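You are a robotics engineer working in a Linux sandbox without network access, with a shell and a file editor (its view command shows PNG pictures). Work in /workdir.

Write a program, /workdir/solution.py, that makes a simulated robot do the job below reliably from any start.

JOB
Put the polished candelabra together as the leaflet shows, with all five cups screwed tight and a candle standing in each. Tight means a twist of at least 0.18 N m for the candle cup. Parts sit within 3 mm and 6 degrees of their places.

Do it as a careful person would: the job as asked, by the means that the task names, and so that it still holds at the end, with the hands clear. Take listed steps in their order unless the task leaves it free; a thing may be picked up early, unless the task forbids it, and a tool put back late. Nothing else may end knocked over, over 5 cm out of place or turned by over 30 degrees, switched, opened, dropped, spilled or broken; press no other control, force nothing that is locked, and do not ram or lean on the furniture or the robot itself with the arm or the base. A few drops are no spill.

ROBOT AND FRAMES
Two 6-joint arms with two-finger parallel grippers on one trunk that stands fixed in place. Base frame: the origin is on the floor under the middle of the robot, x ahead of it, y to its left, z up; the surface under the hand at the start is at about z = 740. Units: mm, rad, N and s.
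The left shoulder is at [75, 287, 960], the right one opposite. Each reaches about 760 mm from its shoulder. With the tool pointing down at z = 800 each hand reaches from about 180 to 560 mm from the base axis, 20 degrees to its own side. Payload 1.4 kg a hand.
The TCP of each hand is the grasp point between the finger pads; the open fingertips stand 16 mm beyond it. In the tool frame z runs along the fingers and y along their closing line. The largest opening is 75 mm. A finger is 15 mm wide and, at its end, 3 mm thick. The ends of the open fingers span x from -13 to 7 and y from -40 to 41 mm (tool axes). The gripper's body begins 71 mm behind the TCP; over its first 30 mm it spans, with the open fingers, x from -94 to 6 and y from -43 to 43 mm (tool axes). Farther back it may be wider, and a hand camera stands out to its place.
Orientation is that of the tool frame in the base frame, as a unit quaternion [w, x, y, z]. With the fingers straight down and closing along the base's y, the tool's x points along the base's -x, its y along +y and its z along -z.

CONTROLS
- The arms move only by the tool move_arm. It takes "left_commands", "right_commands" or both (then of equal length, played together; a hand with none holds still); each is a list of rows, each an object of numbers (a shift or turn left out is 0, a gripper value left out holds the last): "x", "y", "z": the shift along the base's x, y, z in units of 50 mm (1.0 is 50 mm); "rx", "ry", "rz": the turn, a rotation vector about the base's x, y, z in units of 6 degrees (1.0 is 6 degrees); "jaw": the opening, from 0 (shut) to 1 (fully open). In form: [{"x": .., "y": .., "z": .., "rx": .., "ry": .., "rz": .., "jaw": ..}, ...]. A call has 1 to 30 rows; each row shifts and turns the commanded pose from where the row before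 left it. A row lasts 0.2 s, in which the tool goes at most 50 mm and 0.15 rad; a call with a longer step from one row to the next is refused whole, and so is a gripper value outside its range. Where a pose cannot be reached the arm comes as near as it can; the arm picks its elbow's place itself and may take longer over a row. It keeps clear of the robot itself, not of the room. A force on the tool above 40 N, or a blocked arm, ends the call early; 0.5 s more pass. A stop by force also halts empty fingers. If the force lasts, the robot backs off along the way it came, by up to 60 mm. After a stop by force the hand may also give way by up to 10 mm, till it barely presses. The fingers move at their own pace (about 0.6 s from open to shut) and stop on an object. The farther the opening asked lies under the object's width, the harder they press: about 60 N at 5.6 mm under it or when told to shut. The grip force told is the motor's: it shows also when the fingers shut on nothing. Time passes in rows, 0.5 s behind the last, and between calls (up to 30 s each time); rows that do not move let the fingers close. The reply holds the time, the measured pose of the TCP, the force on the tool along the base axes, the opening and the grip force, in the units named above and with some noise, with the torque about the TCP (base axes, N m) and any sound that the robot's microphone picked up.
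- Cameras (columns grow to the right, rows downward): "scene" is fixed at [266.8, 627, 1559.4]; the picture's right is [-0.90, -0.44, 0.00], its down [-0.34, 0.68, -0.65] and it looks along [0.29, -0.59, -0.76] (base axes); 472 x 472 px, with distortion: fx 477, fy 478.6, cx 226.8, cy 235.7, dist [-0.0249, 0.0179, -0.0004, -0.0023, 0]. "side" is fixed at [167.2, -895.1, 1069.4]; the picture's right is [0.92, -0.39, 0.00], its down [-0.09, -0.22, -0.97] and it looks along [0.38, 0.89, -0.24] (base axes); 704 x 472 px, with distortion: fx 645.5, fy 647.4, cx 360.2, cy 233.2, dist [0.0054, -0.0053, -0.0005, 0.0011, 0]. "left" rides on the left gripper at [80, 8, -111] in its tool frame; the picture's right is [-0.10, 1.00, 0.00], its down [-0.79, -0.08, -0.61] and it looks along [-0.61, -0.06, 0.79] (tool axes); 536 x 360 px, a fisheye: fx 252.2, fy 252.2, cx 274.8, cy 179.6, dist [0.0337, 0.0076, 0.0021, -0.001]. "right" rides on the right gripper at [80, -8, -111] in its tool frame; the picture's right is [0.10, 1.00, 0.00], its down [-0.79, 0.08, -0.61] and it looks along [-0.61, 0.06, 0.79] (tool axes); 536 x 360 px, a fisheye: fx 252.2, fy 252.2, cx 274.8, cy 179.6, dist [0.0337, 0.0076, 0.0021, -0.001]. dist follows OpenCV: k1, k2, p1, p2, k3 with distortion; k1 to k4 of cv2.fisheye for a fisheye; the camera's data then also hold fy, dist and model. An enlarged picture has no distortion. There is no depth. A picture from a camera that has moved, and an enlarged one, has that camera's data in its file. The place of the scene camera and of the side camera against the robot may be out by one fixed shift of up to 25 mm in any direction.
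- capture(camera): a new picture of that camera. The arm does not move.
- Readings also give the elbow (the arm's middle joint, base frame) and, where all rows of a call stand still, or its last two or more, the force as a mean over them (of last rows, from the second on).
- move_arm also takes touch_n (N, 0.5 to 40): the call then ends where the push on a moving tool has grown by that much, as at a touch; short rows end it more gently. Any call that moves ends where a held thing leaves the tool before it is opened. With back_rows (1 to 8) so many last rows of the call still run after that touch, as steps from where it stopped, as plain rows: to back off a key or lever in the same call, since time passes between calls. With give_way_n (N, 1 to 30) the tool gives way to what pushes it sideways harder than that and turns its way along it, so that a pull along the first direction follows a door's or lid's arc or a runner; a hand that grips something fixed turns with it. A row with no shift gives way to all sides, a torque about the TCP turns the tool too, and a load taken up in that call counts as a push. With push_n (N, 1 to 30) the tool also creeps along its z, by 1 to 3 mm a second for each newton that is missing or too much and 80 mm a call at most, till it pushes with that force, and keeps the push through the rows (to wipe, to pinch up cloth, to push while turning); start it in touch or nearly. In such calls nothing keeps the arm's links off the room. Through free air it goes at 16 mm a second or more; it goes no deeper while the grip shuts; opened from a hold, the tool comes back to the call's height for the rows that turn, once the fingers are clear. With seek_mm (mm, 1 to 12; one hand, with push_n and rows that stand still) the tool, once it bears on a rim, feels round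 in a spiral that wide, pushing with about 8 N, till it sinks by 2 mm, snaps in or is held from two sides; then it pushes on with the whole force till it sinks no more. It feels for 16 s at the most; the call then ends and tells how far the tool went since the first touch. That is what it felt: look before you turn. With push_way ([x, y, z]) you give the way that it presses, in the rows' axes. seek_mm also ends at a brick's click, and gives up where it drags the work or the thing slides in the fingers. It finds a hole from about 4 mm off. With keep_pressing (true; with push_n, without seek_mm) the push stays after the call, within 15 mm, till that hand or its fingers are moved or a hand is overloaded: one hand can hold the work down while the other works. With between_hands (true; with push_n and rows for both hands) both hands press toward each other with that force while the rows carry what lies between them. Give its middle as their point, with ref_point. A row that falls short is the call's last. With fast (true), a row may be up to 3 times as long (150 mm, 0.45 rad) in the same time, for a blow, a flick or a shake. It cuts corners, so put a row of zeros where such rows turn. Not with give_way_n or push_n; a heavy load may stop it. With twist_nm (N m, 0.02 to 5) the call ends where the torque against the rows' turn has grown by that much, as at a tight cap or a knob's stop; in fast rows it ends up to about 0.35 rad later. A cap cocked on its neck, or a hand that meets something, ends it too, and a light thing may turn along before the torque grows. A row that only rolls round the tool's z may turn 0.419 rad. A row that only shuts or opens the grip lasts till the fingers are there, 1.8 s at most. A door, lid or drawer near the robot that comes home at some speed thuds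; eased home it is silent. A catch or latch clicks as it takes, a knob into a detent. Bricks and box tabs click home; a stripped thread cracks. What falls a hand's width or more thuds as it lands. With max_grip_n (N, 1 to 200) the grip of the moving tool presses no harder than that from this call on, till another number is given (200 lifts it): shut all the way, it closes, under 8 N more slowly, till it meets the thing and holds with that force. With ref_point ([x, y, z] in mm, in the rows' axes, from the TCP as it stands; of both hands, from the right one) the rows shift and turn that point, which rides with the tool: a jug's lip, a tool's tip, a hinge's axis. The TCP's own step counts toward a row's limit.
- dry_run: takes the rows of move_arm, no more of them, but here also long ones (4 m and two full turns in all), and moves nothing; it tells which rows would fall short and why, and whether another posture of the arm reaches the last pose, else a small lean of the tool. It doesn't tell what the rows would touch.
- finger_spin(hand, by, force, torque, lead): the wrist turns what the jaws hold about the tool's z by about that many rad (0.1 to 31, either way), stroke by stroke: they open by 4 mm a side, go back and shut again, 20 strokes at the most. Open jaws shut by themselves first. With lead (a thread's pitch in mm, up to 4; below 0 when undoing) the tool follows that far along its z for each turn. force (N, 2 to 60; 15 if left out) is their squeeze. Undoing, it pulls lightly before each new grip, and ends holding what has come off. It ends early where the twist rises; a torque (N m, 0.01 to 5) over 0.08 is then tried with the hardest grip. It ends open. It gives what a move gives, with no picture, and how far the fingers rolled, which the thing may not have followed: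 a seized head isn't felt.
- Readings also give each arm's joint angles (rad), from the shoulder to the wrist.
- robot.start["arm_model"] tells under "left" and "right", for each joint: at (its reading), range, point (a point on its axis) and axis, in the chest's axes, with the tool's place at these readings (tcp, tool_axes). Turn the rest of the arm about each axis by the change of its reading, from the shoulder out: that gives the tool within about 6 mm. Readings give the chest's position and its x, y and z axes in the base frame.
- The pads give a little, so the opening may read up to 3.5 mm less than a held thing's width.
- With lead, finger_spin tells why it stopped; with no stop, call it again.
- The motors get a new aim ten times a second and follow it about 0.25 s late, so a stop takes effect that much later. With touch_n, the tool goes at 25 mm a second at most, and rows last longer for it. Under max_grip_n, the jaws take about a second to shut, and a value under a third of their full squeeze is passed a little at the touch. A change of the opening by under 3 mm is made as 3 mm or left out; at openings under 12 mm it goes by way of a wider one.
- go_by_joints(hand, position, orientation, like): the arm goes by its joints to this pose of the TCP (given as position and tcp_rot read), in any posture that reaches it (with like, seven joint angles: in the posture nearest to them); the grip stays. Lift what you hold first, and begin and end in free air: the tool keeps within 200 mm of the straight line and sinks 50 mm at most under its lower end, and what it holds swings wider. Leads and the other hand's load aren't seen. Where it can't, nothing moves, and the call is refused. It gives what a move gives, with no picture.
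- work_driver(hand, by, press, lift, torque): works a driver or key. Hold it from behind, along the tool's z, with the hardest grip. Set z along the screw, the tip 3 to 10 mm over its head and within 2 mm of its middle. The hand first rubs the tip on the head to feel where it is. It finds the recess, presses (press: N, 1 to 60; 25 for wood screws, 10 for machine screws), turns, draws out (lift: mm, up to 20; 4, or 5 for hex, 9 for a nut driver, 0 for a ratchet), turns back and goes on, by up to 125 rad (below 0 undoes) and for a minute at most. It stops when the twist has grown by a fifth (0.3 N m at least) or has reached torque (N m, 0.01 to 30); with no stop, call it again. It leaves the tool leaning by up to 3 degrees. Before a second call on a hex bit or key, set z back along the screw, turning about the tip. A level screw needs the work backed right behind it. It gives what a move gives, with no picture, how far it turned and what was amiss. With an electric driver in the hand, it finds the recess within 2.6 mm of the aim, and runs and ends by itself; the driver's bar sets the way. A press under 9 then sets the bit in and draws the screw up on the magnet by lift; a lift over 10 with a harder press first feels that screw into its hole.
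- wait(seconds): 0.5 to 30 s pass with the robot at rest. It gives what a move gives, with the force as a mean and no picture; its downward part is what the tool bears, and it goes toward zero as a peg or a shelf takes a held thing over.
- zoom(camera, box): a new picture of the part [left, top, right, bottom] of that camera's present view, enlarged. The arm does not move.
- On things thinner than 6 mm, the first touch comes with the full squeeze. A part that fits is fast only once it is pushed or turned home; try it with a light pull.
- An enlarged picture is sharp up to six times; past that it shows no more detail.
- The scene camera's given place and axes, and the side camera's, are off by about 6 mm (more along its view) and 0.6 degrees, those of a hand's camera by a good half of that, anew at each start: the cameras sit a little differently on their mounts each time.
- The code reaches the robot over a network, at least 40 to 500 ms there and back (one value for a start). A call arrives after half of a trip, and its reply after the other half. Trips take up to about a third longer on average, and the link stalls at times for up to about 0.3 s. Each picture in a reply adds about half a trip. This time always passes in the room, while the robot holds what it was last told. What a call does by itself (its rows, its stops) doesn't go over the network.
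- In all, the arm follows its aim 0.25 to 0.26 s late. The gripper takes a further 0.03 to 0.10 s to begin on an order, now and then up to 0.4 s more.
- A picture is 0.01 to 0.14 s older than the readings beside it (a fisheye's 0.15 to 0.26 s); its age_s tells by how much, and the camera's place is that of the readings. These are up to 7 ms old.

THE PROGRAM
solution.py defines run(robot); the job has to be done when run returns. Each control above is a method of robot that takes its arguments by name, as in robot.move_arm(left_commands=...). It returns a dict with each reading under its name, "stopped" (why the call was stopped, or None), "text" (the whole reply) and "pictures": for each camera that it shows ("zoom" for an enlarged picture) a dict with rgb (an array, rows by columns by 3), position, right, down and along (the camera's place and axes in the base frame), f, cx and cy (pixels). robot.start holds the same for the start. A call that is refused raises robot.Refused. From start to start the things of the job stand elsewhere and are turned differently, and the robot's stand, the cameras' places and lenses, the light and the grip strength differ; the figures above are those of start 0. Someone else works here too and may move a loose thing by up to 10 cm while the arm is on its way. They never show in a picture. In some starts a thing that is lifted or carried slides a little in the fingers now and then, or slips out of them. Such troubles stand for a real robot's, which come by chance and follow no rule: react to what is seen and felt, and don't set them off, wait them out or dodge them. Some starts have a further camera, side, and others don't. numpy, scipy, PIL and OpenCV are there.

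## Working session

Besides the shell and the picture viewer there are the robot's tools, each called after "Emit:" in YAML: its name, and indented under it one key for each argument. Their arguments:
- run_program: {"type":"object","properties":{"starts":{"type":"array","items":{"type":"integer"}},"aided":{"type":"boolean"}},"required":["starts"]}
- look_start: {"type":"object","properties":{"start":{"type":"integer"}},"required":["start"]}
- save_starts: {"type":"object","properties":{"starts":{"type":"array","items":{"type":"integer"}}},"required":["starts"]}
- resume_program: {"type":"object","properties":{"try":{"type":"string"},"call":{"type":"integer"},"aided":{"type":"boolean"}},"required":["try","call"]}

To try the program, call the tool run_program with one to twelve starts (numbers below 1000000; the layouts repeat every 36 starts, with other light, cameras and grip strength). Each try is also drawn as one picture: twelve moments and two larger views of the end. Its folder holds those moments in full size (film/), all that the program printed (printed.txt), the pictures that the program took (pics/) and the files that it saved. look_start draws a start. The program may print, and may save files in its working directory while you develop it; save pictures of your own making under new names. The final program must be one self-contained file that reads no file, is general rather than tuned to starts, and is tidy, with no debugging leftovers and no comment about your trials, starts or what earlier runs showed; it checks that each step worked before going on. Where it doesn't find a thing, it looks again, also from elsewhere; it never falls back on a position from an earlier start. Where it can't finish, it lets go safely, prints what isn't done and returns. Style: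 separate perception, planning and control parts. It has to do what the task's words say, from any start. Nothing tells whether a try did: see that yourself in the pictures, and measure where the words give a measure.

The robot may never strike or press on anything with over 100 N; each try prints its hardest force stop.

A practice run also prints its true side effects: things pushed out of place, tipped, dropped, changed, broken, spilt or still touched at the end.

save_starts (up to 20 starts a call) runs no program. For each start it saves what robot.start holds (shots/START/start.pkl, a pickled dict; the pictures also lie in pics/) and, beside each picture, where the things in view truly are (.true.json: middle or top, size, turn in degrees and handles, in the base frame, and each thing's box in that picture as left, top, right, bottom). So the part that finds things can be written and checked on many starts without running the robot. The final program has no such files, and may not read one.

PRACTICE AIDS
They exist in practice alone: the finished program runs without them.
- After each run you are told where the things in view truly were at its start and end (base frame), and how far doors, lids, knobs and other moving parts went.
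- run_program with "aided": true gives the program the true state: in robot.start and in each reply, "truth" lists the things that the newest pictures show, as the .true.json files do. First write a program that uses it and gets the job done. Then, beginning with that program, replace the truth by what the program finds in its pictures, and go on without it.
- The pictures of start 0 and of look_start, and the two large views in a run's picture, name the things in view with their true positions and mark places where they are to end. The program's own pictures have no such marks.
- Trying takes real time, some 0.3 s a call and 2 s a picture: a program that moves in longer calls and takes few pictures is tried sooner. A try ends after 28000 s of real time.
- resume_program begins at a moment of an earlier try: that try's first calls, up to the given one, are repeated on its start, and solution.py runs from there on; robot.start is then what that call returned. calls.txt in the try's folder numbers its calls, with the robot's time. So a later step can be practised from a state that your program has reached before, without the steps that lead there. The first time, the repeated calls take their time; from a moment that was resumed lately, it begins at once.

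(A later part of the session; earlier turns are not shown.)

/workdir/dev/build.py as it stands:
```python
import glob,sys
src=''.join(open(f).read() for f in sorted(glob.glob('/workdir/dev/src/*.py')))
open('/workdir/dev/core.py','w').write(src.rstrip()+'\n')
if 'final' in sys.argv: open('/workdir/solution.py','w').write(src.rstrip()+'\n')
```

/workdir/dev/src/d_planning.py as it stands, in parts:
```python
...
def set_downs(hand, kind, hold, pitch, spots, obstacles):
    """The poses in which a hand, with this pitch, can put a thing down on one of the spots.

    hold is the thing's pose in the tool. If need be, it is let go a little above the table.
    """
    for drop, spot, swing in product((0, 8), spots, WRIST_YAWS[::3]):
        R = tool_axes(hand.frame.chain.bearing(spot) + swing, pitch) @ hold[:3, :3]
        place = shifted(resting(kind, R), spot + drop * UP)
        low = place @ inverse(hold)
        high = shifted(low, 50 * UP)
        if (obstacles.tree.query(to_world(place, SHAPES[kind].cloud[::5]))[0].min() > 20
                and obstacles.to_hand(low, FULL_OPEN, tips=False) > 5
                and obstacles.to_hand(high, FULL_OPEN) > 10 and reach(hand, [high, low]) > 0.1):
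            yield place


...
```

```bash
cd /workdir; sed -n 1,400p dev/src/c_perception.py
```

```text
# ======================================================================================
# Perception: cameras, edges, and one joint estimate of where everything is
# ======================================================================================

class View:
    """One picture and its lens. Its pose is set from the estimate, not from the readings."""

    def __init__(self, picture):
        self.rgb = picture["rgb"]
        self.size = np.array(self.rgb.shape[1::-1])
        self.focal = np.array([picture["f"], picture.get("fy", picture["f"])], float)
        self.middle = np.array([picture["cx"], picture["cy"]], float)
        self.model, self.dist = picture.get("model"), picture.get("dist")
        axes = np.array([picture["right"], picture["down"], picture["along"]]).T
        self.pose = pose(Rotation.from_matrix(axes).as_matrix(), picture["position"])
        self.cache = {}

    def project(self, points):
        local = to_local(self.pose, np.atleast_2d(points))
        k = self.dist
        if self.model == "fisheye":
            r = np.hypot(local[:, 0], local[:, 1]) + 1e-9
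            a = np.arctan2(r, local[:, 2])
            xy = local[:, :2] * (a * np.polyval([k[3], k[2], k[1], k[0], 1], a * a) / r)[:, None]
        else:
            xy = local[:, :2] / np.maximum(local[:, 2:], 1.0)
            if self.model:
                x, y = xy.T
                r2 = x * x + y * y
                xy = (xy * np.polyval([k[4], k[1], k[0], 1], r2)[:, None]
                      + np.c_[2 * k[2] * x * y + k[3] * (r2 + 2 * x * x),
                              2 * k[3] * x * y + k[2] * (r2 + 2 * y * y)])
        return xy * self.focal + self.middle

    def shows(self, pixels, border=3):
        return ((pixels >= border) & (pixels < self.size - 1 - border)).all(1)

    def scale_at(self, point):
        """Pixels per mm."""
        return self.focal[0] / np.linalg.norm(point - self.pose[:3, 3])

    def motion(self, points):
        """Pixels per mm of shift along each base axis: points x 2 x 3."""
        here = self.project(points)
        return np.stack([(self.project(points + 0.05 * e) - here) / 0.05 for e in np.eye(3)], 2)

    def tones(self, blur, shrink=1):
        """The picture with its highlights compressed."""
        if (blur, shrink) not in self.cache:
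            image = np.sqrt(self.rgb.astype(np.float32) + 8)
            if shrink > 1:
                image = cv2.resize(image, None, fx=1 / shrink, fy=1 / shrink,
                                   interpolation=cv2.INTER_AREA)
            self.cache[blur, shrink] = cv2.GaussianBlur(image, (0, 0), blur)
        return self.cache[blur, shrink]

    def edges_along(self, pixels, normals, reach):
        """The clearest edges on each normal: their offsets in pixels, and strengths from 0 to 1."""
        blur = 1.0 if reach < 12 else 1.5
        step = blur / 2
        offsets = np.arange(-reach - 2 * step, reach + 2.1 * step, step)
        lines = []
        for aside in (-1.5, 0, 1.5):
            start = pixels + aside * blur * normals[:, ::-1] * [-1, 1]
            at = (start[:, None] + offsets[:, None] * normals[:, None]).astype(np.float32)
            lines.append(cv2.remap(self.tones(blur), at[..., 0], at[..., 1], cv2.INTER_CUBIC,
                                   borderMode=cv2.BORDER_REPLICATE))
        mean = sum(lines) / 3
        slope = np.linalg.norm(mean[:, 2:] - mean[:, :-2], axis=2)
        askew = np.linalg.norm(lines[2] - lines[0], axis=2)[:, 2:-2] / 3
        before, here, after = slope[:, :-2], slope[:, 1:-1], slope[:, 2:]
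        peak = (here > before) & (here >= after)
        where = offsets[2:-2] + np.where(peak, step / 2 * (before - after)
                                         / np.minimum(before - 2 * here + after, -1e-9), 0)
        strength = saturate(here - 1.5 * askew) * peak
        best = np.argsort(-strength, axis=1)[:, :max(3, int(reach / 4))]
        return np.take_along_axis(where, best, 1), np.take_along_axis(strength, best, 1)

    def edge_maps(self, shrink):
        """For eight directions, how much each pixel stands out as an edge of that direction."""
        if shrink not in self.cache:
            image = self.tones(0.8, shrink)
            gx, gy = cv2.Sobel(image, -1, 1, 0) / 8, cv2.Sobel(image, -1, 0, 1) / 8
            sizes = [np.linalg.norm(gx * c + gy * s, axis=2).astype(np.float32)
                     for c, s, _ in map(flat, np.arange(8) * np.pi / 8)]
            maps = [saturate(sizes[k] - 1.5 * sizes[k - 4]) for k in range(8)]
            self.cache[shrink] = np.array([m - 0.7 * cv2.GaussianBlur(m, (0, 0), 5) for m in maps])
        return self.cache[shrink]

    def best_shifts(self, pixels, normals, reach, shrink):
        """The few shifts in the picture that lay an outline best on its edges."""
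        r = int(np.ceil(reach / shrink))
        maps = np.pad(self.edge_maps(shrink), ((0, 0), (r + 1, r + 1), (r + 1, r + 1)))
        cells = np.round((pixels + 0.5) / shrink + 0.5).astype(int)
        ways = np.round(np.arctan2(normals[:, 1], normals[:, 0]) * 8 / np.pi).astype(int) % 8
        score = np.zeros((2 * r + 1, 2 * r + 1), np.float32)
        for (x, y), way in zip(cells, ways):
            score += maps[way, y:y + 2 * r + 1, x:x + 2 * r + 1]
        peaks = np.argwhere((score >= cv2.dilate(score, np.ones((5, 5))))
                            & (score >= score.max() - 0.25 * abs(score.max())))
        peaks = peaks[np.argsort(-score[tuple(peaks.T)])[:3]]
        return (peaks[:, ::-1] - r) * shrink


class Search:
    """Scores the places of a grid on the table and the tray as places of a thing in one picture."""

    STEP = 3.0

    def __init__(self, view, screens, grid):
        self.view, self.grid = view, grid
        self.shrink = int(np.clip(view.scale_at(grid.mean((0, 1))) * self.STEP / 2, 1, 5))
        self.open = self.uncovered(screens)
        self.edges = self.open * [cv2.dilate(edges, np.ones((3, 3)))
                                  for edges in view.edge_maps(self.shrink)]
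        red, green, blue = np.log(view.tones(0.8, self.shrink)).transpose(2, 0, 1) * 2
        warm, reddish = (tint - self.ground_tint(tint) for tint in (red - blue, red - green))
        alien = np.clip(np.maximum(warm / 0.4, reddish / 0.2) - 0.4, 0, 1)
        wax = np.clip((red - green - self.ground_tint(red - green).min() - 0.7) / 0.4, 0, 1)
        self.alien, self.wax = (2 * alien - 1) * self.open, wax * self.open

    def uncovered(self, screens):
        """1 where no known thing shows in the picture, else 0."""
        view = self.view
        image = np.ones(view.tones(0.8, self.shrink).shape[:2], np.float32)
        for shape, T in screens:
            for solid in shape.solids:
                points = to_world(T, solid.cloud)
                if to_local(view.pose, points)[:, 2].min() > 1:
                    pixels = np.clip(view.project(points) / self.shrink, -4000, 4000).astype(np.int32)
                    if isinstance(solid, Block):
                        cv2.fillConvexPoly(image, cv2.convexHull(pixels), 0)
                    else:
                        size = int(3 * view.scale_at(points[0]) / self.shrink) + 1
                        for pixel in pixels.tolist():
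                            cv2.circle(image, pixel, size, 0, -1)
        return image

    def ground_tint(self, tint):
        """The tint of table and tray: of each, the least warm of what covers much of it."""
        ground = np.zeros_like(tint)
        for level in np.unique(self.grid[..., 2]):
            places = self.grid[self.grid[..., 2] == level][::7]
            values = self.read(np.where(self.open > 0, tint, np.nan), places, np.nan)
            shown = np.isfinite(values)
            if shown.sum() > 20 and level == TABLE:
                ground[:] = np.percentile(values[shown], 25)
            elif shown.sum() > 20:
                pixels = (self.view.project(places[shown]) / self.shrink).astype(np.int32)
                cv2.fillConvexPoly(ground, cv2.convexHull(pixels),
                                   float(np.percentile(values[shown], 25)))
        return ground

    def read(self, image, points, outside=0.0, ways=None):
        pixels = self.view.project(points.reshape(-1, 3))
        shown = self.view.shows(pixels, 3 + self.shrink)
        x, y = (pixels * shown[:, None] / self.shrink + 0.5 / self.shrink).astype(int).T.reshape(
            2, *points.shape[:-1])
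        return np.where(shown.reshape(x.shape), image[y, x] if ways is None else image[ways, y, x],
                        outside)

    def evidence(self, kind, T):
        """For each place: the outline lies on edges, and the body stands out from the table."""
        shape, places = SHAPES[kind], self.grid.reshape(-1, 3)
        body = to_world(T, some(shape.cloud, 41))
        colour = 2 * self.wax if kind == "candle" else self.alien
        likely = np.flatnonzero(self.read(colour, body[::5] + places[:, None]).mean(1)
                                > (-0.2 if kind == "cross" else 0.3))
        patches = np.unique(places[likely, :2] // 60, axis=0, return_inverse=True)[1].ravel()
        score = np.zeros(len(places), np.float32)
        for patch in np.unique(patches):
            members = likely[patches == patch]
            at, middle = places[members, None], places[members].mean(0)
            eye = to_local(shifted(T, middle), self.view.pose[:3, 3])
            points, tangents = shape.outline(eye, shape.radius / 10)
            shown = some(np.flatnonzero(~shape.hides(points, eye)), 80)
            points, tangents = points[shown], tangents[shown]
            aside = 4 * unit(np.cross(tangents, points - eye))
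            ring = np.vstack([points + aside, points - aside])
            ring = ring[~shape.hides(ring + 200 * unit(ring - eye), eye)]
            along = np.einsum("nij,nj->ni", self.view.motion(to_world(T, points) + middle),
                              tangents @ T[:3, :3].T)
            ways = np.round(np.arctan2(along[:, 0], -along[:, 1]) * 8 / np.pi).astype(int) % 8
            score[members] = (0.5 * self.read(self.edges, to_world(T, points) + at, ways=ways).mean(1)
                              + 0.3 * self.read(colour, body + at).mean(1)
                              - 0.3 * self.read(colour, to_world(T, ring) + at).mean(1))
        return score.reshape(self.grid.shape[:2])

    def peaks(self, maps, poses, count):
        """The best few poses, no two at the same place; each map belongs to one of the poses."""
        best, which = np.max(maps, axis=0), np.argmax(maps, axis=0)
        tops = np.argwhere((best >= cv2.dilate(best, np.ones((9, 9)))) & (best > 0.3))
        tops = tops[np.argsort(-best[tuple(tops.T)])[:count]]
        return [(best[i, j], shifted(poses[which[i, j]], self.grid[i, j])) for i, j in tops]

    def among(self, kind, poses, count):
        return self.peaks([self.evidence(kind, T) for T in poses], poses, count)

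    def standing(self, kind, last):
        """Poses of a thing that stands upright. If it is round, it keeps its last heading."""
        if kind == "tray":
            return self.tray()
        yaws = np.arange(0, 90, 5) * DEG if kind == "cross" else [heading(last[:3, 0])]
        return self.among(kind, [pose(turn(yaw * UP)) for yaw in yaws], 3)

    def fallen(self, kind):
        """Poses of a thing that is upside down or lies on its side, either way round."""
        found = []
        for tilt in FALLEN.get(kind, ()):
            yaws = [0] if tilt == 180 else range(0, 360, 10)
            poses = [resting(kind, turn(yaw * DEG * UP) @ turn([0, tilt * DEG, 0])) for yaw in yaws]
            for worth, T in self.among(kind, poses, 2):
                found.append((worth, T))
                if tilt < 180:
                    middle = to_world(T, SHAPES[kind].centre)
                    found.append((worth, turned_about(T, middle, np.pi * UP)))
        return found

    def tray(self):
        """The tray is a board that stands out from the table, with a row of candles."""
        board = self.read(self.alien, self.grid + TRAY_TOP * UP).astype(np.float32)
        candles = cv2.dilate(self.evidence("candle", pose(at=TRAY_TOP * UP)), np.ones((3, 3)))
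        rim = np.array([(x, y) for x in np.linspace(-1, 1, 7) for y in np.linspace(-1, 1, 5)
                        if max(abs(x), abs(y)) == 1])
        probes = ([(board, 0.3 / len(rim), at) for at in rim * (np.array(TRAY_HALF) - 9)]
                  + [(board, -0.3 / len(rim), at) for at in rim * (np.array(TRAY_HALF) + 9)]
                  + [(candles, 0.1, (column, TRAY_ROWS["candle"][0])) for column in TRAY_COLUMNS])
        poses = [pose(turn(yaw * UP)) for yaw in np.arange(0, 360, 2) * DEG]
        maps = [sum(weight * self.read_beside(image, T[:2, :2] @ at) for image, weight, at in probes)
                for T in poses]
        return self.peaks(maps, poses, 2)

    def read_beside(self, scores, offset):
        """For each place of the grid, the score of the place that lies offset from it."""
        return cv2.warpAffine(scores, np.c_[np.eye(2), offset[::-1] / -self.STEP], scores.shape[::-1])


def some(items, count):
    """At most so many of the items, evenly spread."""
    return items[np.linspace(0, len(items) - 1, min(len(items), count)).astype(int)]


def saturate(slope):
    squared = np.maximum(slope, 0) ** 2
    return squared / (squared + 0.04)


class Belief:
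    """The covariance of the errors of all frames (an extended Kalman filter)."""

    def __init__(self):
        self.cov = np.zeros((0, 0))
        self.frames = []

    def add(self, frame, sigma):
        index = np.arange(len(sigma)) + len(self.cov)
        self.cov = block_diag(self.cov, np.diag(np.square(sigma)))
        self.frames.append(frame)
        return index

    def fade(self, index, keep, sigma):
        """Keep a share of these errors and add new ones of size sigma."""
        self.cov[index] *= keep
        self.cov[:, index] *= keep
        self.cov[index, index] += np.square(sigma)

    def replace(self, index, J):
        """These errors become J @ (all errors)."""
        rows = J @ self.cov
        block = rows @ J.T
        self.cov[index], self.cov[:, index] = rows, rows.T
        self.cov[np.ix_(index, index)] = block

    def measure(self, J, miss, sigma):
        """Learn that J @ (all errors) is miss, give or take sigma."""
        gain = self.cov @ J / (J @ self.cov @ J + sigma ** 2)
        self.cov -= np.outer(gain, J @ self.cov)
        self.correct(gain * miss)

    def correct(self, errors):
        for frame in self.frames:
            frame.nudge(errors[frame.index])


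def sigmas(across, along, tilt, yaw=0.0):
    return np.array([across, across, along, tilt, tilt, yaw])


class Frame:
    """An uncertain pose, given in its parent's frame (None: the room)."""

    def __init__(self, belief, parent, local, sigma):
        self.belief, self.parent, self.local = belief, parent, local
        self.index = belief.add(self, sigma)

    def world(self):
        return self.parent.world() @ self.local if self.parent else self.local

    def at(self):
        return self.world()[:3, 3]

    def axis(self):
        return self.world()[:3, 2]

    def jacobian(self, point):
        """How all errors shift and turn this frame, as a twist about a point."""
        if self.parent:
            J, axes = self.parent.jacobian(point), self.parent.world()[:3, :3]
        else:
            J, axes = np.zeros((6, len(self.belief.cov))), np.eye(3)
        J[:, self.index] += lever(point - self.at()) @ block_diag(axes, axes)
        return J

    def nudge(self, errors):
        self.local = twisted(self.local, errors)

    def attach(self, parent, local, sigma):
        self.parent, self.local = parent, local
        self.belief.fade(self.index, 0.0, sigma)

    def hand_over(self, parent):
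        """Stay in place, as sure as before, but from now on ride with another frame."""
        T, J = self.world(), self.jacobian(self.at())
        if parent:
            axes = parent.world()[:3, :3].T
            J = block_diag(axes, axes) @ (J - parent.jacobian(self.at()))
            T = inverse(parent.world()) @ T
        self.belief.replace(self.index, J)
        self.parent, self.local = parent, T

    def loosen(self, sigma):
        self.belief.fade(self.index, 1.0, sigma)

    def set_offset(self, k, value, sigma):
        """Something has pushed the frame to this coordinate along its parent's axis k."""
        self.local[k, 3] = value
        self.belief.fade(self.index[k:k + 1], 0.0, sigma)


class Thing(Frame):
    """A frame with a shape.

    If it gets lost, it is first looked for at its haunts. tried lists the yaws with which a hand
    has failed to take it from where it is.
    """

    def __init__(self, belief, kind, parent, local, sigma, shape=None):
        super().__init__(belief, parent, local, sigma)
        self.kind, self.shape = kind, shape or SHAPES[kind]
        self.lost, self.haunts, self.tried, self.seat = False, [], [], None

    def base(self):
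        """The thing at the bottom of the pile that this one is in."""
        return self.parent.base() if isinstance(self.parent, Thing) else self

    def cloud(self):
        return to_world(self.world(), self.shape.cloud)

    def centre(self):
        return to_world(self.world(), self.shape.centre)


class ToolFrame:
    """Where a hand truly is: its reading, plus what the motors do not see.

    The errors are six joint offsets, five of the arm's footing, three of sag, the first joint's
    play, and a last small twist for the rest, which fades as the hand travels.
    """

    SIGMA = np.array([0.012, 0.012, 0.012, 0.05, 0.035, 0.04, 10, 7, 5, 0.012, 0.012,
                      0.008, 0.008, 0.01, 0.001])
    REST = np.array([0.55, 0.55, 0.4, 0.002, 0.002, 0.002])
    PLAY = 0.002

    def __init__(self, belief, chain, read, joints):
        self.belief, self.chain, self.parent = belief, chain, None
        self.errors = np.zeros(len(self.SIGMA) + 6)
        self.index = belief.add(self, np.r_[self.SIGMA, self.REST])
        self.read, self.joints, self.true = read, joints, None
        self.flank = 0.0

    def update(self, read, joints):
        step = twist_between(self.read, read)
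        way = np.linalg.norm(step[:3]) + 150 * np.linalg.norm(step[3:])
        keep = np.exp(-(way + 25 * (way > 0.5)) / 200)
        self.errors[-6:] *= keep
        self.belief.fade(self.index[-6:], keep, self.REST * np.sqrt(1 - keep ** 2))
        self.flank = self.flank_at(joints)
        self.read, self.joints, self.true = read, joints, None

    def flank_at(self, joints):
        """Where in its play, from -1 to 1, the first joint lies after a move to these joints."""
        return np.clip(self.flank - (joints[0] - self.joints[0]) / self.PLAY, -1, 1)

    def sag_arms(self, joints):
        T, points, axes = self.chain.links(joints)
        outward = np.cross(axes[1], UP)
        return np.array([(points[4] - points[1]) @ outward / 300,
                         (points[4] - points[2]) @ outward / 300,
                         (T[:3, 3] - points[3]) @ outward / 100])
```

```bash
cd /workdir; sed -n 400,770p dev/src/c_perception.py
```

```text
                         (T[:3, 3] - points[3]) @ outward / 100])

    def true_of(self, read, joints):
        e = self.errors
        bent = joints + e[:6] + np.r_[(self.PLAY + e[14]) * self.flank_at(joints),
                                      e[11:14] * self.sag_arms(joints), 0, 0]
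        T = self.chain.links(bent)[0] @ inverse(self.chain.links(joints)[0]) @ read
        T = shifted(turned_about(T, self.chain.root, np.r_[e[9:11], 0]), e[6:9])
        return twisted(T, e[-6:])

    def read_for(self, true, joints):
        """The reading, and the joints, at which the hand truly has this pose."""
        read = twisted(true, twist_between(self.world(), self.read))
        for _ in range(3):
            joints = self.chain.solve(read, joints)[0]
            read = twisted(read, twist_between(self.true_of(read, joints), true))
        return read, joints

    def world(self):
        if self.true is None:
            self.true = self.true_of(self.read, self.joints)
        return self.true

    def at(self):
        return self.world()[:3, 3]

    def jacobian(self, point):
        by_joints = self.chain.jacobian(self.joints + self.errors[:6])[1]
        by_footing = lever(self.at() - self.chain.root)[:, :5]
        own = np.c_[by_joints, by_footing, by_joints[:, 1:4] * self.sag_arms(self.joints),
                    by_joints[:, 0] * self.flank, np.eye(6)]
        J = np.zeros((6, len(self.belief.cov)))
        J[:, self.index] = lever(point - self.at()) @ own
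        return J

    def nudge(self, errors):
        self.errors += errors
        self.true = None


class Fit:
    """Lays the outlines of some things on the edges of one picture.

    The unknowns y are independent and of unit variance; spread @ y gives each thing's twist
    against the camera.
    """

    def __init__(self, belief, camera, view, things, screens):
        self.view, self.things, self.screens = view, things, screens
        view.pose = camera.world()
        self.poses = [thing.world() for thing in things]
        self.random = np.random.default_rng(0)
        relative = np.vstack([t.jacobian(t.at()) - camera.jacobian(t.at()) for t in things])
        cov = relative @ belief.cov @ relative.T + block_diag(*map(self.shape_error, things))
        size = np.tile([1, 1, 1, 50, 50, 50], len(things))
        values, vectors = np.linalg.eigh(cov * size * size[:, None])
        vectors, values = vectors[:, values > 1e-4], values[values > 1e-4]
        self.spread = vectors * np.sqrt(values) / size[:, None]
        self.gain = belief.cov @ relative.T @ (vectors / np.sqrt(values) * size[:, None])
        self.y, self.cov = np.zeros(len(values)), np.eye(len(values))
        self.scores, self.counts = np.zeros(len(things)), np.zeros(len(things))
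        self.score = self.exposed = 0.0

    def shape_error(self, thing):
        """What slightly wrong sizes and blurred edges may do to a thing's apparent pose."""
        line = thing.centre() - self.view.pose[:3, 3]
        pixel = 1 / self.view.scale_at(thing.centre())
        depth = (0.03 + 0.15 * pixel) / thing.shape.radius
        return block_diag(np.eye(3) * (0.03 + 0.1 * pixel) ** 2 + np.outer(line, line) * depth ** 2,
                          np.eye(3) * (1.5 * depth) ** 2)

    def moved(self, y):
        return [twisted(T, t) for T, t in zip(self.poses, (self.spread @ y).reshape(-1, 6))]

    def outlines(self, y):
        """Visible outline points: pixels, normals, pixels per unknown, and the thing of each."""
        view, eye = self.view, self.view.pose[:3, 3]
        placed = [(thing.shape, T) for thing, T in zip(self.things, self.moved(y))]
        points, tangents, owners = [], [], []
        for k, (shape, T) in enumerate(placed):
            step = max(0.6, 4 / view.scale_at(to_world(T, shape.centre)))
            p, t = shape.outline(to_local(T, eye), step)
            points.append(to_world(T, p))
            tangents.append(t @ T[:3, :3].T)
            owners.append(np.full(len(p), k))
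        points, tangents, owners = np.vstack(points), np.vstack(tangents), np.concatenate(owners)
        seen = np.flatnonzero(view.shows(view.project(points)))
        left = []
        for shape, T in placed + self.screens:
            if len(seen):
                seen = seen[~shape.hides(to_local(T, points[seen]), to_local(T, eye))]
            left.append(len(seen))
        self.exposed = left[-1] / max(left[len(placed) - 1], 1)
        seen = seen[::len(seen) // 1200 + 1]
        points, tangents, owners = points[seen], tangents[seen], owners[seen]
        motion = view.motion(points)
        normals = unit(np.einsum("nij,nj->ni", motion, tangents))[:, ::-1] * [1, -1]
        arms = points - np.array([T[:3, 3] for _, T in placed])[owners]
        motion = np.concatenate([motion, np.cross(arms[:, None], motion)], 2)
        motion = motion @ self.spread.reshape(len(placed), 6, -1)[owners]
        return view.project(points), normals, motion, owners

    def first_guesses(self):
        """Where the whole outline may lie; searched in the picture if that is very unsure."""
        pixels, normals, motion, _ = self.outlines(self.y)
        if len(pixels) < 15:
            return []
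        whole = motion.mean(0)
        reach = 3 * np.linalg.norm(whole, 2)
        if reach < 12:
            return [(self.y, self.cov)]
        size = np.linalg.det(np.cov(pixels.T)) ** 0.25
        shrink = int(np.clip(round(min(reach / 12, size / 14)), 1, 5))
        gain = whole.T @ np.linalg.inv(whole @ whole.T + np.eye(2) * (1.5 * shrink) ** 2)
        return [(gain @ shift, self.cov - gain @ whole)
                for shift in self.view.best_shifts(pixels, normals, min(reach, 250), shrink)]

    def refine(self, y, doubt):
        """One round: find the edges near the outline, then the unknowns that most agree with."""
        pixels, normals, motion, owners = self.outlines(y)
        if len(pixels) < 15:
            return None
        J = np.einsum("ni,nij->nj", normals, motion)
        reach = np.clip(2.5 * np.percentile(np.sqrt(((J @ doubt) * J).sum(1)), 85), 4, 30)
        offsets, strengths = self.view.edges_along(pixels, normals, reach)
        fine = max(0.7, reach / 14)
        coarse = max(fine, reach / 5)
        weight = min(0.2, 50 / len(J))

        def agreement(steps, width):
            return strengths * np.exp(-0.5 * ((offsets - (steps @ J.T)[..., None]) / width) ** 2)

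        draws = self.random.normal(size=(500, len(y))) * self.random.uniform(0.3, 1.2, (500, 1))
        draws = draws @ np.linalg.cholesky(doubt + 1e-10 * np.eye(len(y))).T
        grid = np.arange(-reach - 4 * coarse, reach + 4 * coarse, coarse / 2)
        table = (strengths[:, None]
                 * np.exp(-0.5 * ((grid[:, None] - offsets[:, None]) / coarse) ** 2)).max(2)
        cells = np.clip(np.round((draws @ J.T - grid[0]) / (coarse / 2)), 0, len(grid) - 1)
        rank = np.argsort(-table[np.arange(len(J)), cells.astype(int)].sum(1))
        steps = np.vstack([np.zeros(len(y)), draws[rank[:9]]])
        for width in np.r_[np.geomspace(coarse, fine, 6), fine, fine]:
            shares = agreement(steps, width)
            shares *= weight / width ** 2 / (shares.sum(2, keepdims=True) + 0.15)
            info = J.T @ (shares.sum(2)[..., None] * J) + np.eye(len(y))
            steps = np.linalg.solve(info, ((shares * offsets).sum(2) @ J - y)[..., None])[..., 0]
        hits = agreement(steps, 1.3 * fine).max(2)
        k = np.argmax(3 * weight * hits.sum(1) - 0.5 * ((y + steps) ** 2).sum(1))
        return y + steps[k], np.linalg.inv(info[k]), hits[k], owners

    def solve(self, guesses=None):
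        for y, doubt in self.first_guesses() if guesses is None else guesses:
            for widen in (25, 9, 4):
                result = self.refine(y, doubt)
                if result is None:
                    break
                y, cov, hits, owners = result
                doubt = np.linalg.inv(np.linalg.inv(cov) / widen + np.eye(len(y)))
            if result is not None and hits.mean() > self.score:
                self.y, self.cov, self.score = y, cov, hits.mean()
                self.counts = np.bincount(owners, minlength=len(self.things))
                self.scores = (np.bincount(owners, hits, len(self.things))
                               / np.maximum(self.counts, 1))
        return self

    def solve_near(self, within):
        """Solve, searching only about so many mm round the present estimate."""
        size = np.tile([1, 1, 1, 50, 50, 50], len(self.things))[:, None]
        moved = np.abs(self.spread * size).max(0)
        return self.solve([(self.y, np.diag(np.minimum(1, within / moved) ** 2))])

    def shows(self, *things):
        """Whether enough of these things' outlines is in view and lies on edges."""
        k = [self.things.index(thing) for thing in things]
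        return self.counts[k].sum() >= 12 and np.average(self.scores[k], 0, self.counts[k]) > 0.42

    def largest_shift(self):
        return np.abs((self.spread @ self.y).reshape(-1, 6) * [1, 1, 1, 100, 100, 100]).max()

    def commit(self, belief):
        belief.correct(self.gain @ self.y)
        belief.cov -= self.gain @ (np.eye(len(self.y)) - self.cov) @ self.gain.T
        belief.cov = (belief.cov + belief.cov.T) / 2


class Camera(Frame):
    def __init__(self, belief, name, picture, tool=None):
        self.name, self.lens = name, View(picture)
        if tool:
            local, sigma = inverse(tool.read) @ self.lens.pose, [3.5] * 3 + [0.007] * 3
        else:
            local, sigma = self.lens.pose, [14] * 3 + [0.012] * 3
        super().__init__(belief, tool, local, sigma)

    def box_around(self, points, margin):
        """The square of this camera's picture that holds the points, or None if it misses them."""
        self.lens.pose = self.world()
        pixels = self.lens.project(points)
        pixels = pixels[self.lens.shows(pixels)]
        if len(pixels) < 0.3 * len(points):
            return None
        middle = (pixels.min(0) + pixels.max(0)) / 2
        half = np.ptp(pixels, axis=0).max() / 2 + margin * self.lens.scale_at(points.mean(0))
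        half = np.clip(half, 42, self.lens.size.min() / 2 - 1)
        middle = np.clip(middle, half, self.lens.size - half)
        return [int(v) for v in np.r_[middle - half, middle + half]]


class Scene:
    """What is known of the room, and the means to look at it."""

    GOOD, SURE, CERTAIN = 0.38, 0.5, 0.57

    def __init__(self, link, belief, hands):
        self.link, self.belief, self.hands = link, belief, hands
        self.cameras = {name: Camera(belief, name, picture,
                                     hands[name].frame if name in hands else None)
                        for name, picture in link.start["pictures"].items()}
        self.fixed = [camera for name, camera in self.cameras.items() if name not in hands]
        self.things = []

    def add(self, kind, parent, local, sigma):
        self.things.append(Thing(self.belief, kind, parent, local, sigma))
        return self.things[-1]

    def known(self):
        return [thing for thing in self.things if not thing.lost and not thing.base().lost]

    def family(self, root):
        """A thing and all that rests on it."""
        return [root] + [t for child in self.things if child.parent is root
                         for t in self.family(child)]

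    def level(self, points):
        """The height of the table, or of the tray, under some points."""
        height = np.full(points.shape[:-1], TABLE)
        for tray in self.things:
            if tray.kind == "tray":
                local = to_local(tray.world(), points)
                height += TRAY_TOP * (np.abs(local[..., :2]) < TRAY_HALF).all(-1)
        return height

    def grid(self, low, high, step):
        """Places on the table and the tray."""
        xs, ys = (np.arange(a, b, step) for a, b in zip(low, high))
        grid = np.stack(np.meshgrid(xs, ys, [TABLE], indexing="ij"), -1)[:, :, 0]
        grid[..., 2] = self.level(grid)
        return grid

    def screens(self, camera, but):
        """All that may stand between a camera and what it looks at."""
        screens = [(t.shape, t.world()) for t in self.known() if t not in but]
        for name, hand in self.hands.items():
            if hand.fingers not in but:
                screens += hand.shapes(with_camera=name != camera.name)
        return screens

    def picture(self, camera, points=None, margin=5.0):
        """A new picture: enlarged round the points if there are any. None if they are not in view."""
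        if points is None:
            return View(self.link.call("capture", camera=camera.name)["pictures"][camera.name])
        region = camera.box_around(points, margin)
        if region is None:
            return None
        return View(self.link.call("zoom", camera=camera.name, box=region)["pictures"]["zoom"])

    def overview(self, camera, area):
        """A new picture of an area of the table, or None if the camera does not show it."""
        if camera in self.fixed:
            return self.picture(camera, self.grid(*area, 30).reshape(-1, 3), 30)
        return self.picture(camera)

    def fit(self, camera, view, things):
        return Fit(self.belief, camera, view, things, self.screens(camera, things))

    def accept(self, camera, fit):
        """Take a fit into the estimate. After a big change it is done again from there."""
        if fit.largest_shift() > 4:
            self.belief.correct(fit.gain @ fit.y)
            fit = self.fit(camera, fit.view, fit.things).solve_near(1.5)
        fit.commit(self.belief)
        return fit

    def observe(self, camera, view, things, slack=None):
        """Fit things to a picture and learn from it. Gives the fit, or None if they aren't there.

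        slack tells for some frames how far they may have slipped unseen. That they did is
        believed only if it makes the picture fit clearly better.
        """
        if view is None:
            return None
        fit, cov = self.fit(camera, view, things).solve(), self.belief.cov
        if slack:
            self.belief.cov = cov.copy()
            for frame, sigma in slack.items():
                frame.loosen(sigma)
            slipped = self.fit(camera, view, things).solve()
            if slipped.score > max(fit.score + (0.04 if things[1:] else 0.08), self.SURE):
                fit = slipped
            else:
                self.belief.cov = cov
        return self.accept(camera, fit) if fit.score > self.GOOD else None

    def doubt(self, a, b, point):
        """Covariance of the twist of one frame against another, about a point."""
        J = a.jacobian(point) - b.jacobian(point)
        return J @ self.belief.cov @ J.T

    def look(self, camera, things, points=None, slack=None):
        """Zoom in on things, or on some points of them, and fit them."""
        if points is None:
            points = np.vstack([thing.cloud() for thing in things])
        margin = 3 + 5 * bool(slack) + 2.5 * max(np.sqrt(np.linalg.eigvalsh(
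            self.doubt(thing, camera, points.mean(0))[:3, :3])[-1]) for thing in things[:3])
        return self.observe(camera, self.picture(camera, points, margin), things, slack)

    def see(self, camera, thing, slack):
        """Whether a thing is where it is believed to be, give or take the slack."""
        fit = self.look(camera, self.family(thing), slack={thing: slack})
        return fit is not None and fit.score > 0.45

    def search(self, camera, view, area):
        view.pose = camera.world()
        return Search(view, self.screens(camera, []), self.grid(*area, Search.STEP))

    def lay(self, thing, T, across, askew=False):
        """Believe that a thing lies loose at about this pose, across mm to either side."""
        if askew or T[2, 2] < 0.9999 or abs(T[2, 3] - self.level(T[:3, 3])) > 0.1:
            sigma = sigmas(across, 2.0, 0.1, 0.2)
        else:
            sigma = sigmas(across, 0.02, 0.0002, 0.2 * (thing.kind in ("cross", "tray")))
        thing.attach(None, T, sigma)

    def identify(self, camera, thing, poses, again=False):
        """Look closely at each pose proposed for a lost thing; take the best, if it is there.

        A thing that is searched for again may have fallen, so it may also lean on something.
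        """
        least, across = (self.CERTAIN, 8) if again else (self.SURE, 40)
        before, found = thing.world(), []

        def fitted(T, view, askew):
            self.lay(thing, T, across, askew)
            return self.fit(camera, view, self.family(thing)).solve_near(2.5)

        for T in poses:
            view = self.picture(camera, to_world(T, thing.shape.cloud), 12)
            for askew in (False, True)[:1 + again] if view else ():
                fit = fitted(T, view, askew)
                score = fit.score - 0.06 * askew
                if (score > least and fit.counts.sum() > 60 and fit.exposed > 0.5
                        and np.linalg.norm((fit.spread @ fit.y)[:3]) < 2 * across):
                    found.append(((score - 0.45) * fit.counts.sum(), T, view, askew))
        thing.lost = not found
        if found:
            self.accept(camera, fitted(*max(found, key=lambda option: option[0])[1:]))
        else:
            self.lay(thing, before, 40)


def likeliest(candidates):
    """The poses of those candidates whose worth comes near the best."""
    best = max((worth for worth, _ in candidates), default=0.0)
    return [T for worth, T in candidates if worth > 0.7 * best]
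```

```bash
cd /workdir; cat /tmp/t.py; cat dev/harness.py | head -80; cat dev/sum.py
```

```text
import sys; sys.path.insert(0,'/workdir/dev')
from drops import *
job,n=pickle.load(open('/workdir/runs/023_start42/ck_trouble4.pkl','rb'))
H=job.handler; sc=job.scene
pan=[t for t in sc.things if t.kind=='pan' and t.parent is None][0]; print(pan.at(),pan.axis())
ob=Obstacles(sc,pan); spots=H.free_spots(pan,ob); print(np.array(spots)[:,:2].tolist())
t=time.time(); r=plan_rescue(H.hands,pan,seat_for(job,'pan'),spots,ob); print(r and (r[0].side,np.degrees(r[1:3]),r[3][:3,2:].T),time.time()-t)
g=GRIPS['pan']; place=shifted(resting('pan',turn([np.pi,0,0])),np.array([330,-230,740.]))
h=sc.hands['right']
for first in (50,-28,44,-36):
    p=first*DEG; last=p-np.sign(p)*g.swing
    w,yaw=best_yaw(h,g,place,p,g.hover,ob); print(first,w,yaw)
    if yaw is not None:
        hold=inverse(g.tool(place,yaw,p,740))@place
        for spot in spots[:3]:
          for sw in WRIST_YAWS[::3]:
            R=tool_axes(h.frame.chain.bearing(spot)+sw,last)@hold[:3,:3]; pl=shifted(resting('pan',R),spot); low=pl@inverse(hold)
            print('   ',spot[:2],round(np.degrees(sw)),round(ob.to_hand(low,75,False),1),round(reach(h,[shifted(low,50*UP),low]),2),end=';')
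        print()
"dev only: logging, overlays, checkpoints"
import core, pickle, os, time, cv2, numpy as np
from core import *
from PIL import Image
np.set_printoptions(precision=2,suppress=True,linewidth=200)
import sys
def quiet(): sys.stdout=open('log.txt','w',buffering=1)
S=dict(n=0,truth={},fits=0,draw=True,calls=[])
_call=core.Link.call
def call(self,name,**k):
    t0=time.time(); r=_call(self,name,**k); rt=S.setdefault('rt',{}).setdefault(name,[0,0]); rt[0]+=1; rt[1]+=time.time()-t0; S['n']+=1; S['clock']=r.get('clock',S.get('clock'))
    if 'truth' in r:
        S['truth']=r['truth']; old=S.setdefault('seen',{}); held=[h.held.kind for h in self.hands if h.held]
        for t in r['truth']:
            kd=t['name'].split()[-1]
            if kd in('pan','candle','cup'): continue
            if kd in old and kd not in held and old[kd][1] and np.linalg.norm(np.subtract(t['centre'],old[kd][0]))>4: print(f"   [{S['n']}] TRUTH {kd} moved",old[kd][0],t['centre'],'tilt',t['tilt'])
            old[kd]=(t['centre'],kd not in held)
        for t in r['truth']:
            kd=t['name'].split()[-1]; key=(kd,*np.round(np.array(t['centre'])/8),round(t['tilt']/15))
            if t['tilt']>12 and kd not in held and key not in S.setdefault('tilted',set()): S['tilted'].add(key); print(f"   [{S['n']}] TRUTH {kd} tilted",t['centre'],t['tilt'],t['yaw'])
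    S['calls'].append((S['n'],name,k,{a:b for a,b in r.items() if a not in('pictures','text')}))
    if r.get('stopped'): print(f"   [{S['n']}] STOPPED:",r['stopped'].replace('; the commanded pose is now the measured one',''))
    extra=[l for l in r.get('text','').split('\n') if name not in('zoom','capture') and not l.startswith(('clock','left_','right_','chest','left joints','right joints','truth','stopped','stops so far'))]
    if extra: print(f"   [{S['n']}] {name}:",' | '.join(extra)[:400])
    return r
core.Link.call=call
def overlay(fit):
    im=fit.view.rgb.copy()
    for p in fit.outlines(fit.y)[0]: cv2.circle(im,(int(p[0]*16),int(p[1]*16)),9,(0,255,255) if fit.score>core.Scene.GOOD else (255,0,255),-1,cv2.LINE_AA,4)
    return im
def report(fit,tag):
    S['fits']+=1; kinds=[t.kind for t in fit.things]; d=(fit.spread@fit.y).reshape(-1,6)[0]
    print(f"   [{S['n']}] {tag} {'+'.join(kinds) if len(kinds)<3 else kinds[0]+'+%d'%(len(kinds)-1)} f={fit.view.focal[0]:.0f} score {fit.score:.2f}{' rest %.2f/%d'%(np.average(fit.scores[1:],0,fit.counts[1:]+1e-9),fit.counts[1:].sum()) if len(kinds)>1 and kinds[0] not in('foot','tray') else ''} n={int(fit.counts.sum())} chi={np.linalg.norm(fit.y):.1f} d={d[:3].round(1)} {np.degrees(d[3:]).round(1)}")
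    if S['draw']:
        os.makedirs('ov',exist_ok=True); cv2.imwrite(f"ov/{S['n']:04d}_{S['fits']:04d}_{kinds[0]}.jpg",overlay(fit)[...,::-1],[cv2.IMWRITE_JPEG_QUALITY,88])
_solve=core.Fit.solve
def solve(self,guesses=None):
    r=_solve(self,guesses); S.setdefault('recent',[]).append(self); del S['recent'][:-4]
    if S.get('ident') is not None: S['ident'].append(self)
    return r
core.Fit.solve=solve
_accept=core.Scene.accept
def accept(self,camera,fit):
    rec=[f for f in S['recent'] if f.view is fit.view]
    S['lastfit']=fit; report(fit,camera.name+(' SLIPPED(%.2f)'%rec[0].score if len(rec)>1 and fit is rec[-1] and S.get('ident') is None else '')); return _accept(self,camera,fit)
core.Scene.accept=accept
_observe=core.Scene.observe
def observe(self,camera,view,things,slack=None):
    r=_observe(self,camera,view,things,slack)
    if r is None and view is not None: report(S['recent'][-1],camera.name+' MISS')
    return r
core.Scene.observe=observe
_identify=core.Scene.identify
def identify(self,camera,thing,poses,**a):
    S['ident']=[]; r=_identify(self,camera,thing,poses,**a); fits=S['ident']; S['ident']=None
    for f in fits:
        if S['draw']: S['fits']+=1; os.makedirs('ov',exist_ok=True); cv2.imwrite(f"ov/{S['n']:04d}_{S['fits']:04d}_id_{f.score:.2f}.jpg",overlay(f)[...,::-1],[cv2.IMWRITE_JPEG_QUALITY,88])
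    if len(poses): print(f"   [{S['n']}] identify {thing.kind} by {camera.name}:",not thing.lost,[(T[:3,3].round().tolist(),round(float(T[2,2]))) for T in poses],[round(float(f.score),2) for f in fits],'->',(thing.at(),thing.axis()) if not thing.lost else '')
    return r
core.Scene.identify=identify
def truth(kind):
    return [(t['centre'],t['yaw'],t['tilt']) for t in S['truth'] if t['name'].endswith(kind)]
def checkpoint(obj,link,name):
    robot=link.robot; link.robot=None
    pickle.dump((obj,S['n']),open(f'ck_{name}.pkl','wb')); link.robot=robot; print(f"== checkpoint {name} after call {S['n']} clock {S.get('clock')}",flush=True)
def restore(robot,run,name,link=lambda o:o.scene.link):
    obj,n=pickle.load(open(f'/workdir/runs/{run}/ck_{name}.pkl','rb')); link(obj).robot=robot; S['n']=n; return obj
def dump(): pickle.dump(S['calls'],open('calls.pkl','wb'))
import sys,glob,re
pat=sys.argv[1] if len(sys.argv)>1 else sorted(glob.glob('/workdir/runs/*'))[-1].split('/')[-1][:3]
keys=sys.argv[2] if len(sys.argv)>2 else 'TROUBLE|END|SLIPPED|TRUTH|Traceback|Error|heard|sound|thud|crack'
for d in sorted(glob.glob(f'/workdir/runs/{pat}*')):
    print('##',d.split('/')[-1]); step=''
    for l in open(d+'/log.txt'):
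        if l.startswith('STEP'): step=l[5:].strip()
        elif re.search(keys,l): print('  ',step,'|',l.strip()[:210])
```

```bash
cd /workdir; cat dev/src/a_geometry.py | head -60; sed -n 120,250p dev/src/b_shapes.py
```

```text
"""Puts the candelabra together: collar, baluster, arm cross, sleeve, pans, cups, candles.

Units are mm, rad, N and s. A pose is a 4 x 4 matrix. The file has five parts: geometry,
shapes, perception, planning and control; run() at its end goes through the leaflet's steps.
"""
from contextlib import suppress
from itertools import islice, product

import cv2
import numpy as np
from scipy.linalg import block_diag
from scipy.spatial import ConvexHull, cKDTree
from scipy.spatial.transform import Rotation

# ======================================================================================
# Geometry
# ======================================================================================

UP = np.array([0.0, 0.0, 1.0])
DEG = np.pi / 180


def unit(v):
    v = np.asarray(v, float)
    return v / (np.linalg.norm(v, axis=-1, keepdims=True) + 1e-12)


def skew(v):
    return np.array([[0, -v[2], v[1]], [v[2], 0, -v[0]], [-v[1], v[0], 0]])


def turn(vector):
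    """Rotation matrix of a rotation vector."""
    return cv2.Rodrigues(np.array(vector, float))[0]


def turn_vector(R):
    """Rotation vector of a rotation matrix."""
    v = np.array([R[2, 1] - R[1, 2], R[0, 2] - R[2, 0], R[1, 0] - R[0, 1]]) / 2
    sine, cosine = np.linalg.norm(v), (np.trace(R) - 1) / 2
    if cosine < -0.99:
        return Rotation.from_matrix(R).as_rotvec()
    return v * np.arctan2(sine, cosine) / sine if sine > 1e-12 else v


def turn_onto(a, b):
    """The least rotation that takes direction a to direction b."""
    axis = np.cross(a, b)
    if np.linalg.norm(axis) < 1e-9:
        axis = np.cross(a, [0.6, 0.8, 0.0])
    return turn(unit(axis) * angle_between(a, b))


def angle_between(a, b):
    return np.arctan2(np.linalg.norm(np.cross(a, b)), np.dot(a, b))


def pose(R=np.eye(3), at=(0, 0, 0)):
    T = np.eye(4)
    T[:3, :3], T[:3, 3] = R, at
        return np.maximum(enter, 0) < np.minimum(leave, far)


class Shape:
    """Solids that make up one rigid thing."""

    def __init__(self, *solids):
        self.solids = solids
        self.cloud = np.vstack([s.cloud for s in solids])
        self.centre, self.radius = self.ball(self.cloud)
        self.balls = [self.ball(s.cloud) for s in solids]

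    @staticmethod
    def ball(cloud):
        centre = (cloud.min(0) + cloud.max(0)) / 2
        return centre, np.linalg.norm(cloud - centre, axis=1).max() + 2

    def outline(self, eye, step):
        parts = [s.outline(eye, step) for s in self.solids]
        return np.vstack([p for p, _ in parts]), np.vstack([t for _, t in parts])

    def hides(self, points, eye):
        far = np.linalg.norm(eye - points, axis=1)
        ray = (eye - points) / far[:, None]
        hidden = np.zeros(len(points), bool)
        for solid, (centre, radius) in zip(self.solids, self.balls):
            gap = centre - points
            near = ((gap ** 2).sum(1) - (gap * ray).sum(1) ** 2 < radius ** 2) & ~hidden
            if near.any():
                hidden[near] = solid.hides(points[near], ray[near], far[near])
        return hidden


def box(xs, ys, zs):
    return [(x, y, z) for x in xs for y in ys for z in zs]


TABLE = 740.0
ROD_TOP, ROD_THREAD = 153.0, 14.4
ARM_RADIUS, ARM_SEAT, ARM_STUD_TOP = 85.0, 36.0, 49.5
HUB_BOTTOM = 19.0
PAN_FLOOR, CUP_FLOOR, CUP_RIM = 3.0, 14.0, 36.0
STACK = {"collar": 22.0, "baluster": 42.0, "cross": 84.0 - HUB_BOTTOM, "sleeve": 106.0}
STACK_TOP = 140.0
TRAY_TOP, TRAY_HALF = 10.0, (165.0, 110.0)
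TRAY_COLUMNS = (-130.0, -65.0, 0.0, 65.0, 130.0)
TRAY_ROWS = {"cup": (-75.0, TRAY_TOP), "pan": (0.0, TRAY_TOP + 8), "candle": (75.0, TRAY_TOP)}


def cross_shape():
    solids = [Lathe([(4.3, 19), (14.4, 19), (14.4, 38.5), (13, 40.7), (4.3, 40.7)], creases=(3, 4))]
    bar = [(15, 24.5), (24.7, 24.5), (29.7, 22.5), (45, 6.6), (69.4, 6.3), (81.3, 12.6),
           (84.9, 18.7), (85, 30)]
    seat = [(0, 31.3), (9.7, 31.3), (9.7, 36), (2.8, 36), (2.8, 48), (1.85, 49.5), (0, 49.5)]
    for way in map(flat, np.arange(4) * np.pi / 2):
        solids.append(Lathe(seat, ARM_RADIUS * way, creases=(2,)))
        solids.append(Tube([r * way + z * UP for r, z in bar], 4.0))
    return Shape(*solids)


def tray_shape():
    x, y = TRAY_HALF
    solids = [Tube([(-x, -y, TRAY_TOP), (x, -y, TRAY_TOP), (x, y, TRAY_TOP), (-x, y, TRAY_TOP),
                    (-x, -y, TRAY_TOP)], 0)]
    for column in TRAY_COLUMNS:
        solids.append(Lathe([(11.75, 0), (15.9, 0), (15.9, 14), (11.75, 14)],
                            (column, 75, TRAY_TOP), creases=(2, 3)))
        solids.append(Lathe([(0, 0), (9, 0), (9, 8), (2.9, 8), (2.9, 13), (1.9, 14.2), (0, 14.2)],
                            (column, 0, TRAY_TOP)))
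    return Shape(*solids)


SHAPES = {
    "foot": Shape(Lathe([(0, 0), (55.7, 0), (55.7, 4.8), (50, 8.1), (35, 13.6), (22.2, 18.2),
                         (18.8, 22.1), (3.95, 22.1), (3.95, 138.6), (2.9, 138.6), (2.9, 151.7),
                         (1.85, 153.1), (0, 153.1)], creases=(2, 6))),
    "collar": Shape(Lathe([(4.4, 0), (17.95, 0), (17.95, 8.8), (16.75, 10.7), (12.9, 14.1),
                           (12.5, 20), (4.4, 20)], creases=(0, 1, 5, 6))),
    "baluster": Shape(Lathe([(4.4, 0), (12, 0), (17, 4.5), (20, 11), (20.5, 15.5), (19, 22),
                             (15.5, 28.5), (11, 35.5), (10, 38), (13, 40), (13, 42), (4.4, 42)],
                            creases=(0, 10, 11))),
    "sleeve": Shape(Lathe([(4.4, 0), (12, 0), (12, 3), (10, 5), (10, 29), (12, 31), (12, 34),
                           (4.4, 34)], creases=(0, 1, 6, 7))),
    "cross": cross_shape(),
    "pan": Shape(Lathe([(3.45, 0), (8.6, 0), (24.47, 5), (24.47, 9), (22.37, 9), (22.37, 5.5),
                        (9, 3), (3.45, 3)], creases=(0, 3, 4, 5, 7))),
    "cup": Shape(Lathe([(3, 0), (10.4, 0), (10.4, 2.9), (8.7, 5.6), (9.2, 8.8), (13.45, 13),
                        (13.45, 32), (15, 34), (15, 36), (12.23, 36), (11.6, 32.4), (11.6, 14),
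                        (0, 14), (0, 10), (3, 10)], creases=(0, 1, 8, 9))),
    "candle": Shape(Lathe([(0, 0), (8.8, 0), (10.5, 2), (10.5, 76.2), (8.9, 81.1), (3.1, 86),
                           (0, 86)])),
    "tray": tray_shape(),
}
# The tilts, in degrees, at which a thing that has fallen over can come to rest.
FALLEN = {"collar": (90, 116, 180), "baluster": (107, 180), "sleeve": (90,), "pan": (180,),
          "cup": (86, 180), "candle": (90,)}


def resting(kind, R):
    """The pose of a thing that is turned by R and lies on a level support, over the origin."""
    shape = SHAPES[kind]
    return pose(R, -np.r_[(R @ shape.centre)[:2], (shape.cloud @ R[2]).min()])


def is_upright(T):
    return T[2, 2] > 0.85


# The gripper, in the tool frame. A finger's sections are (z, least x, thickness).
FULL_OPEN = 75.0
FINGER_SECTIONS = [(16, -5.5, 3), (-12, -31, 7.5), (-38, -62, 19), (-47, -97, 22), (-62, -97, 23)]
FINGER_EDGES = [[(7.9, 0.9, 13.6), (8, 2.6, 5.8), (8, 4.3, -4.3), (8.1, 6.3, -15.8),
                 (8.2, 12.2, -30.5), (8.3, 18.1, -44.5)],
                [(5.9, 0, 13.8), (-4.3, 0, 13.7), (-9.7, 0, 8.7), (-20.5, 0, -4.8),
                 (-32.6, 0.9, -18.2), (-40.6, 1.3, -27.7)]]
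OPEN_FINGERS = Shape(*[Tube((np.array(edge) + [0, FULL_OPEN / 2, 0]) * [1, side, 1], 0)
                       for edge in FINGER_EDGES for side in (1, -1)])
FINGER_BLOCKS = {side: [Block([(x, side * y, z) for z, back, thick in pair
                               for x in (7, back) for y in (0, thick)])
                        for pair in zip(FINGER_SECTIONS, FINGER_SECTIONS[1:])]
                 for side in (1, -1)}
PALM_BLOCKS = [Block(box((-95, 6), (-46, 46), (-62, -86))),
               Block([(-44 + 36 * np.cos(a), 36 * np.sin(a), z)
                      for a in np.arange(8) * np.pi / 4 for z in (-86, -270)])]
CAMERA_BLOCKS = [Block(box((-10, 75), (-11, 11), (-119, -129))),
                 Block([(x, y, z) for y in (-22, 22)
                        for x, z in ((71, -121), (91, -104), (108, -125), (87, -142))])]
FINGER_SHAPES = {side: Shape(*blocks) for side, blocks in FINGER_BLOCKS.items()}
PALM_SHAPE, CAMERA_SHAPE = Shape(*PALM_BLOCKS), Shape(*CAMERA_BLOCKS)
```

```bash
cd /workdir; sed -i 's/product((0, 8), spots, WRIST_YAWS\[::3\])/product((0, 8, 28), spots, WRIST_YAWS[::3])/' dev/src/d_planning.py; python3 dev/build.py; timeout 200 python3 /tmp/t.py 2>&1 | cut -c1-400 | head -20
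```

```text
[388.88 -67.13 763.89] [ 0.02 -0.16 -0.99]
[[550.0, 10.0], [230.0, -150.0], [450.0, 110.0], [530.0, 90.0], [250.0, -230.0], [410.0, 170.0], [490.0, 170.0], [250.0, -310.0]]
('left', array([ 50.  , -83.14]), array([[ -0.16,  -0.99,  -0.04],
       [530.72,  94.44, 792.8 ]])) 1.8429057598114014
50 -0.3731583928065867 0.5158204964034603
    [550.  10.] -5 -51.0 -1.0;    [550.  10.] 15 -10.1 -1.0;    [550.  10.] -35 -75.0 -1.0;    [550.  10.] 45 -10.1 -1.0;    [550.  10.] -65 -41.0 -1.0;    [550.  10.] 75 -10.1 -1.0;    [550.  10.] -95 -10.1 -1.0;    [550.  10.] 105 -11.8 -1.0;    [ 230. -150.] -5 -20.1 0.02;    [ 230. -150.] 15 -20.1 0.03;    [ 230. -150.] -35 -20.1 0.11;    [ 230. -150.] 45 -10.1 0.17;    [ 230. -150.] -65 -20.1
-28 -inf None
44 0.03406907358147562 0.5158204964034603
    [550.  10.] -5 -62.8 -1.0;    [550.  10.] 15 -21.1 -1.0;    [550.  10.] -35 -87.4 -1.0;    [550.  10.] 45 -21.1 -1.0;    [550.  10.] -65 -52.2 -1.0;    [550.  10.] 75 -21.1 -1.0;    [550.  10.] -95 -21.1 -1.0;    [550.  10.] 105 -21.1 -1.0;    [ 230. -150.] -5 -31.1 -0.09;    [ 230. -150.] 15 -31.1 -0.07;    [ 230. -150.] -35 -31.1 0.01;    [ 230. -150.] 45 -21.1 0.07;    [ 230. -150.] -65 -31
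-36 -inf None
```

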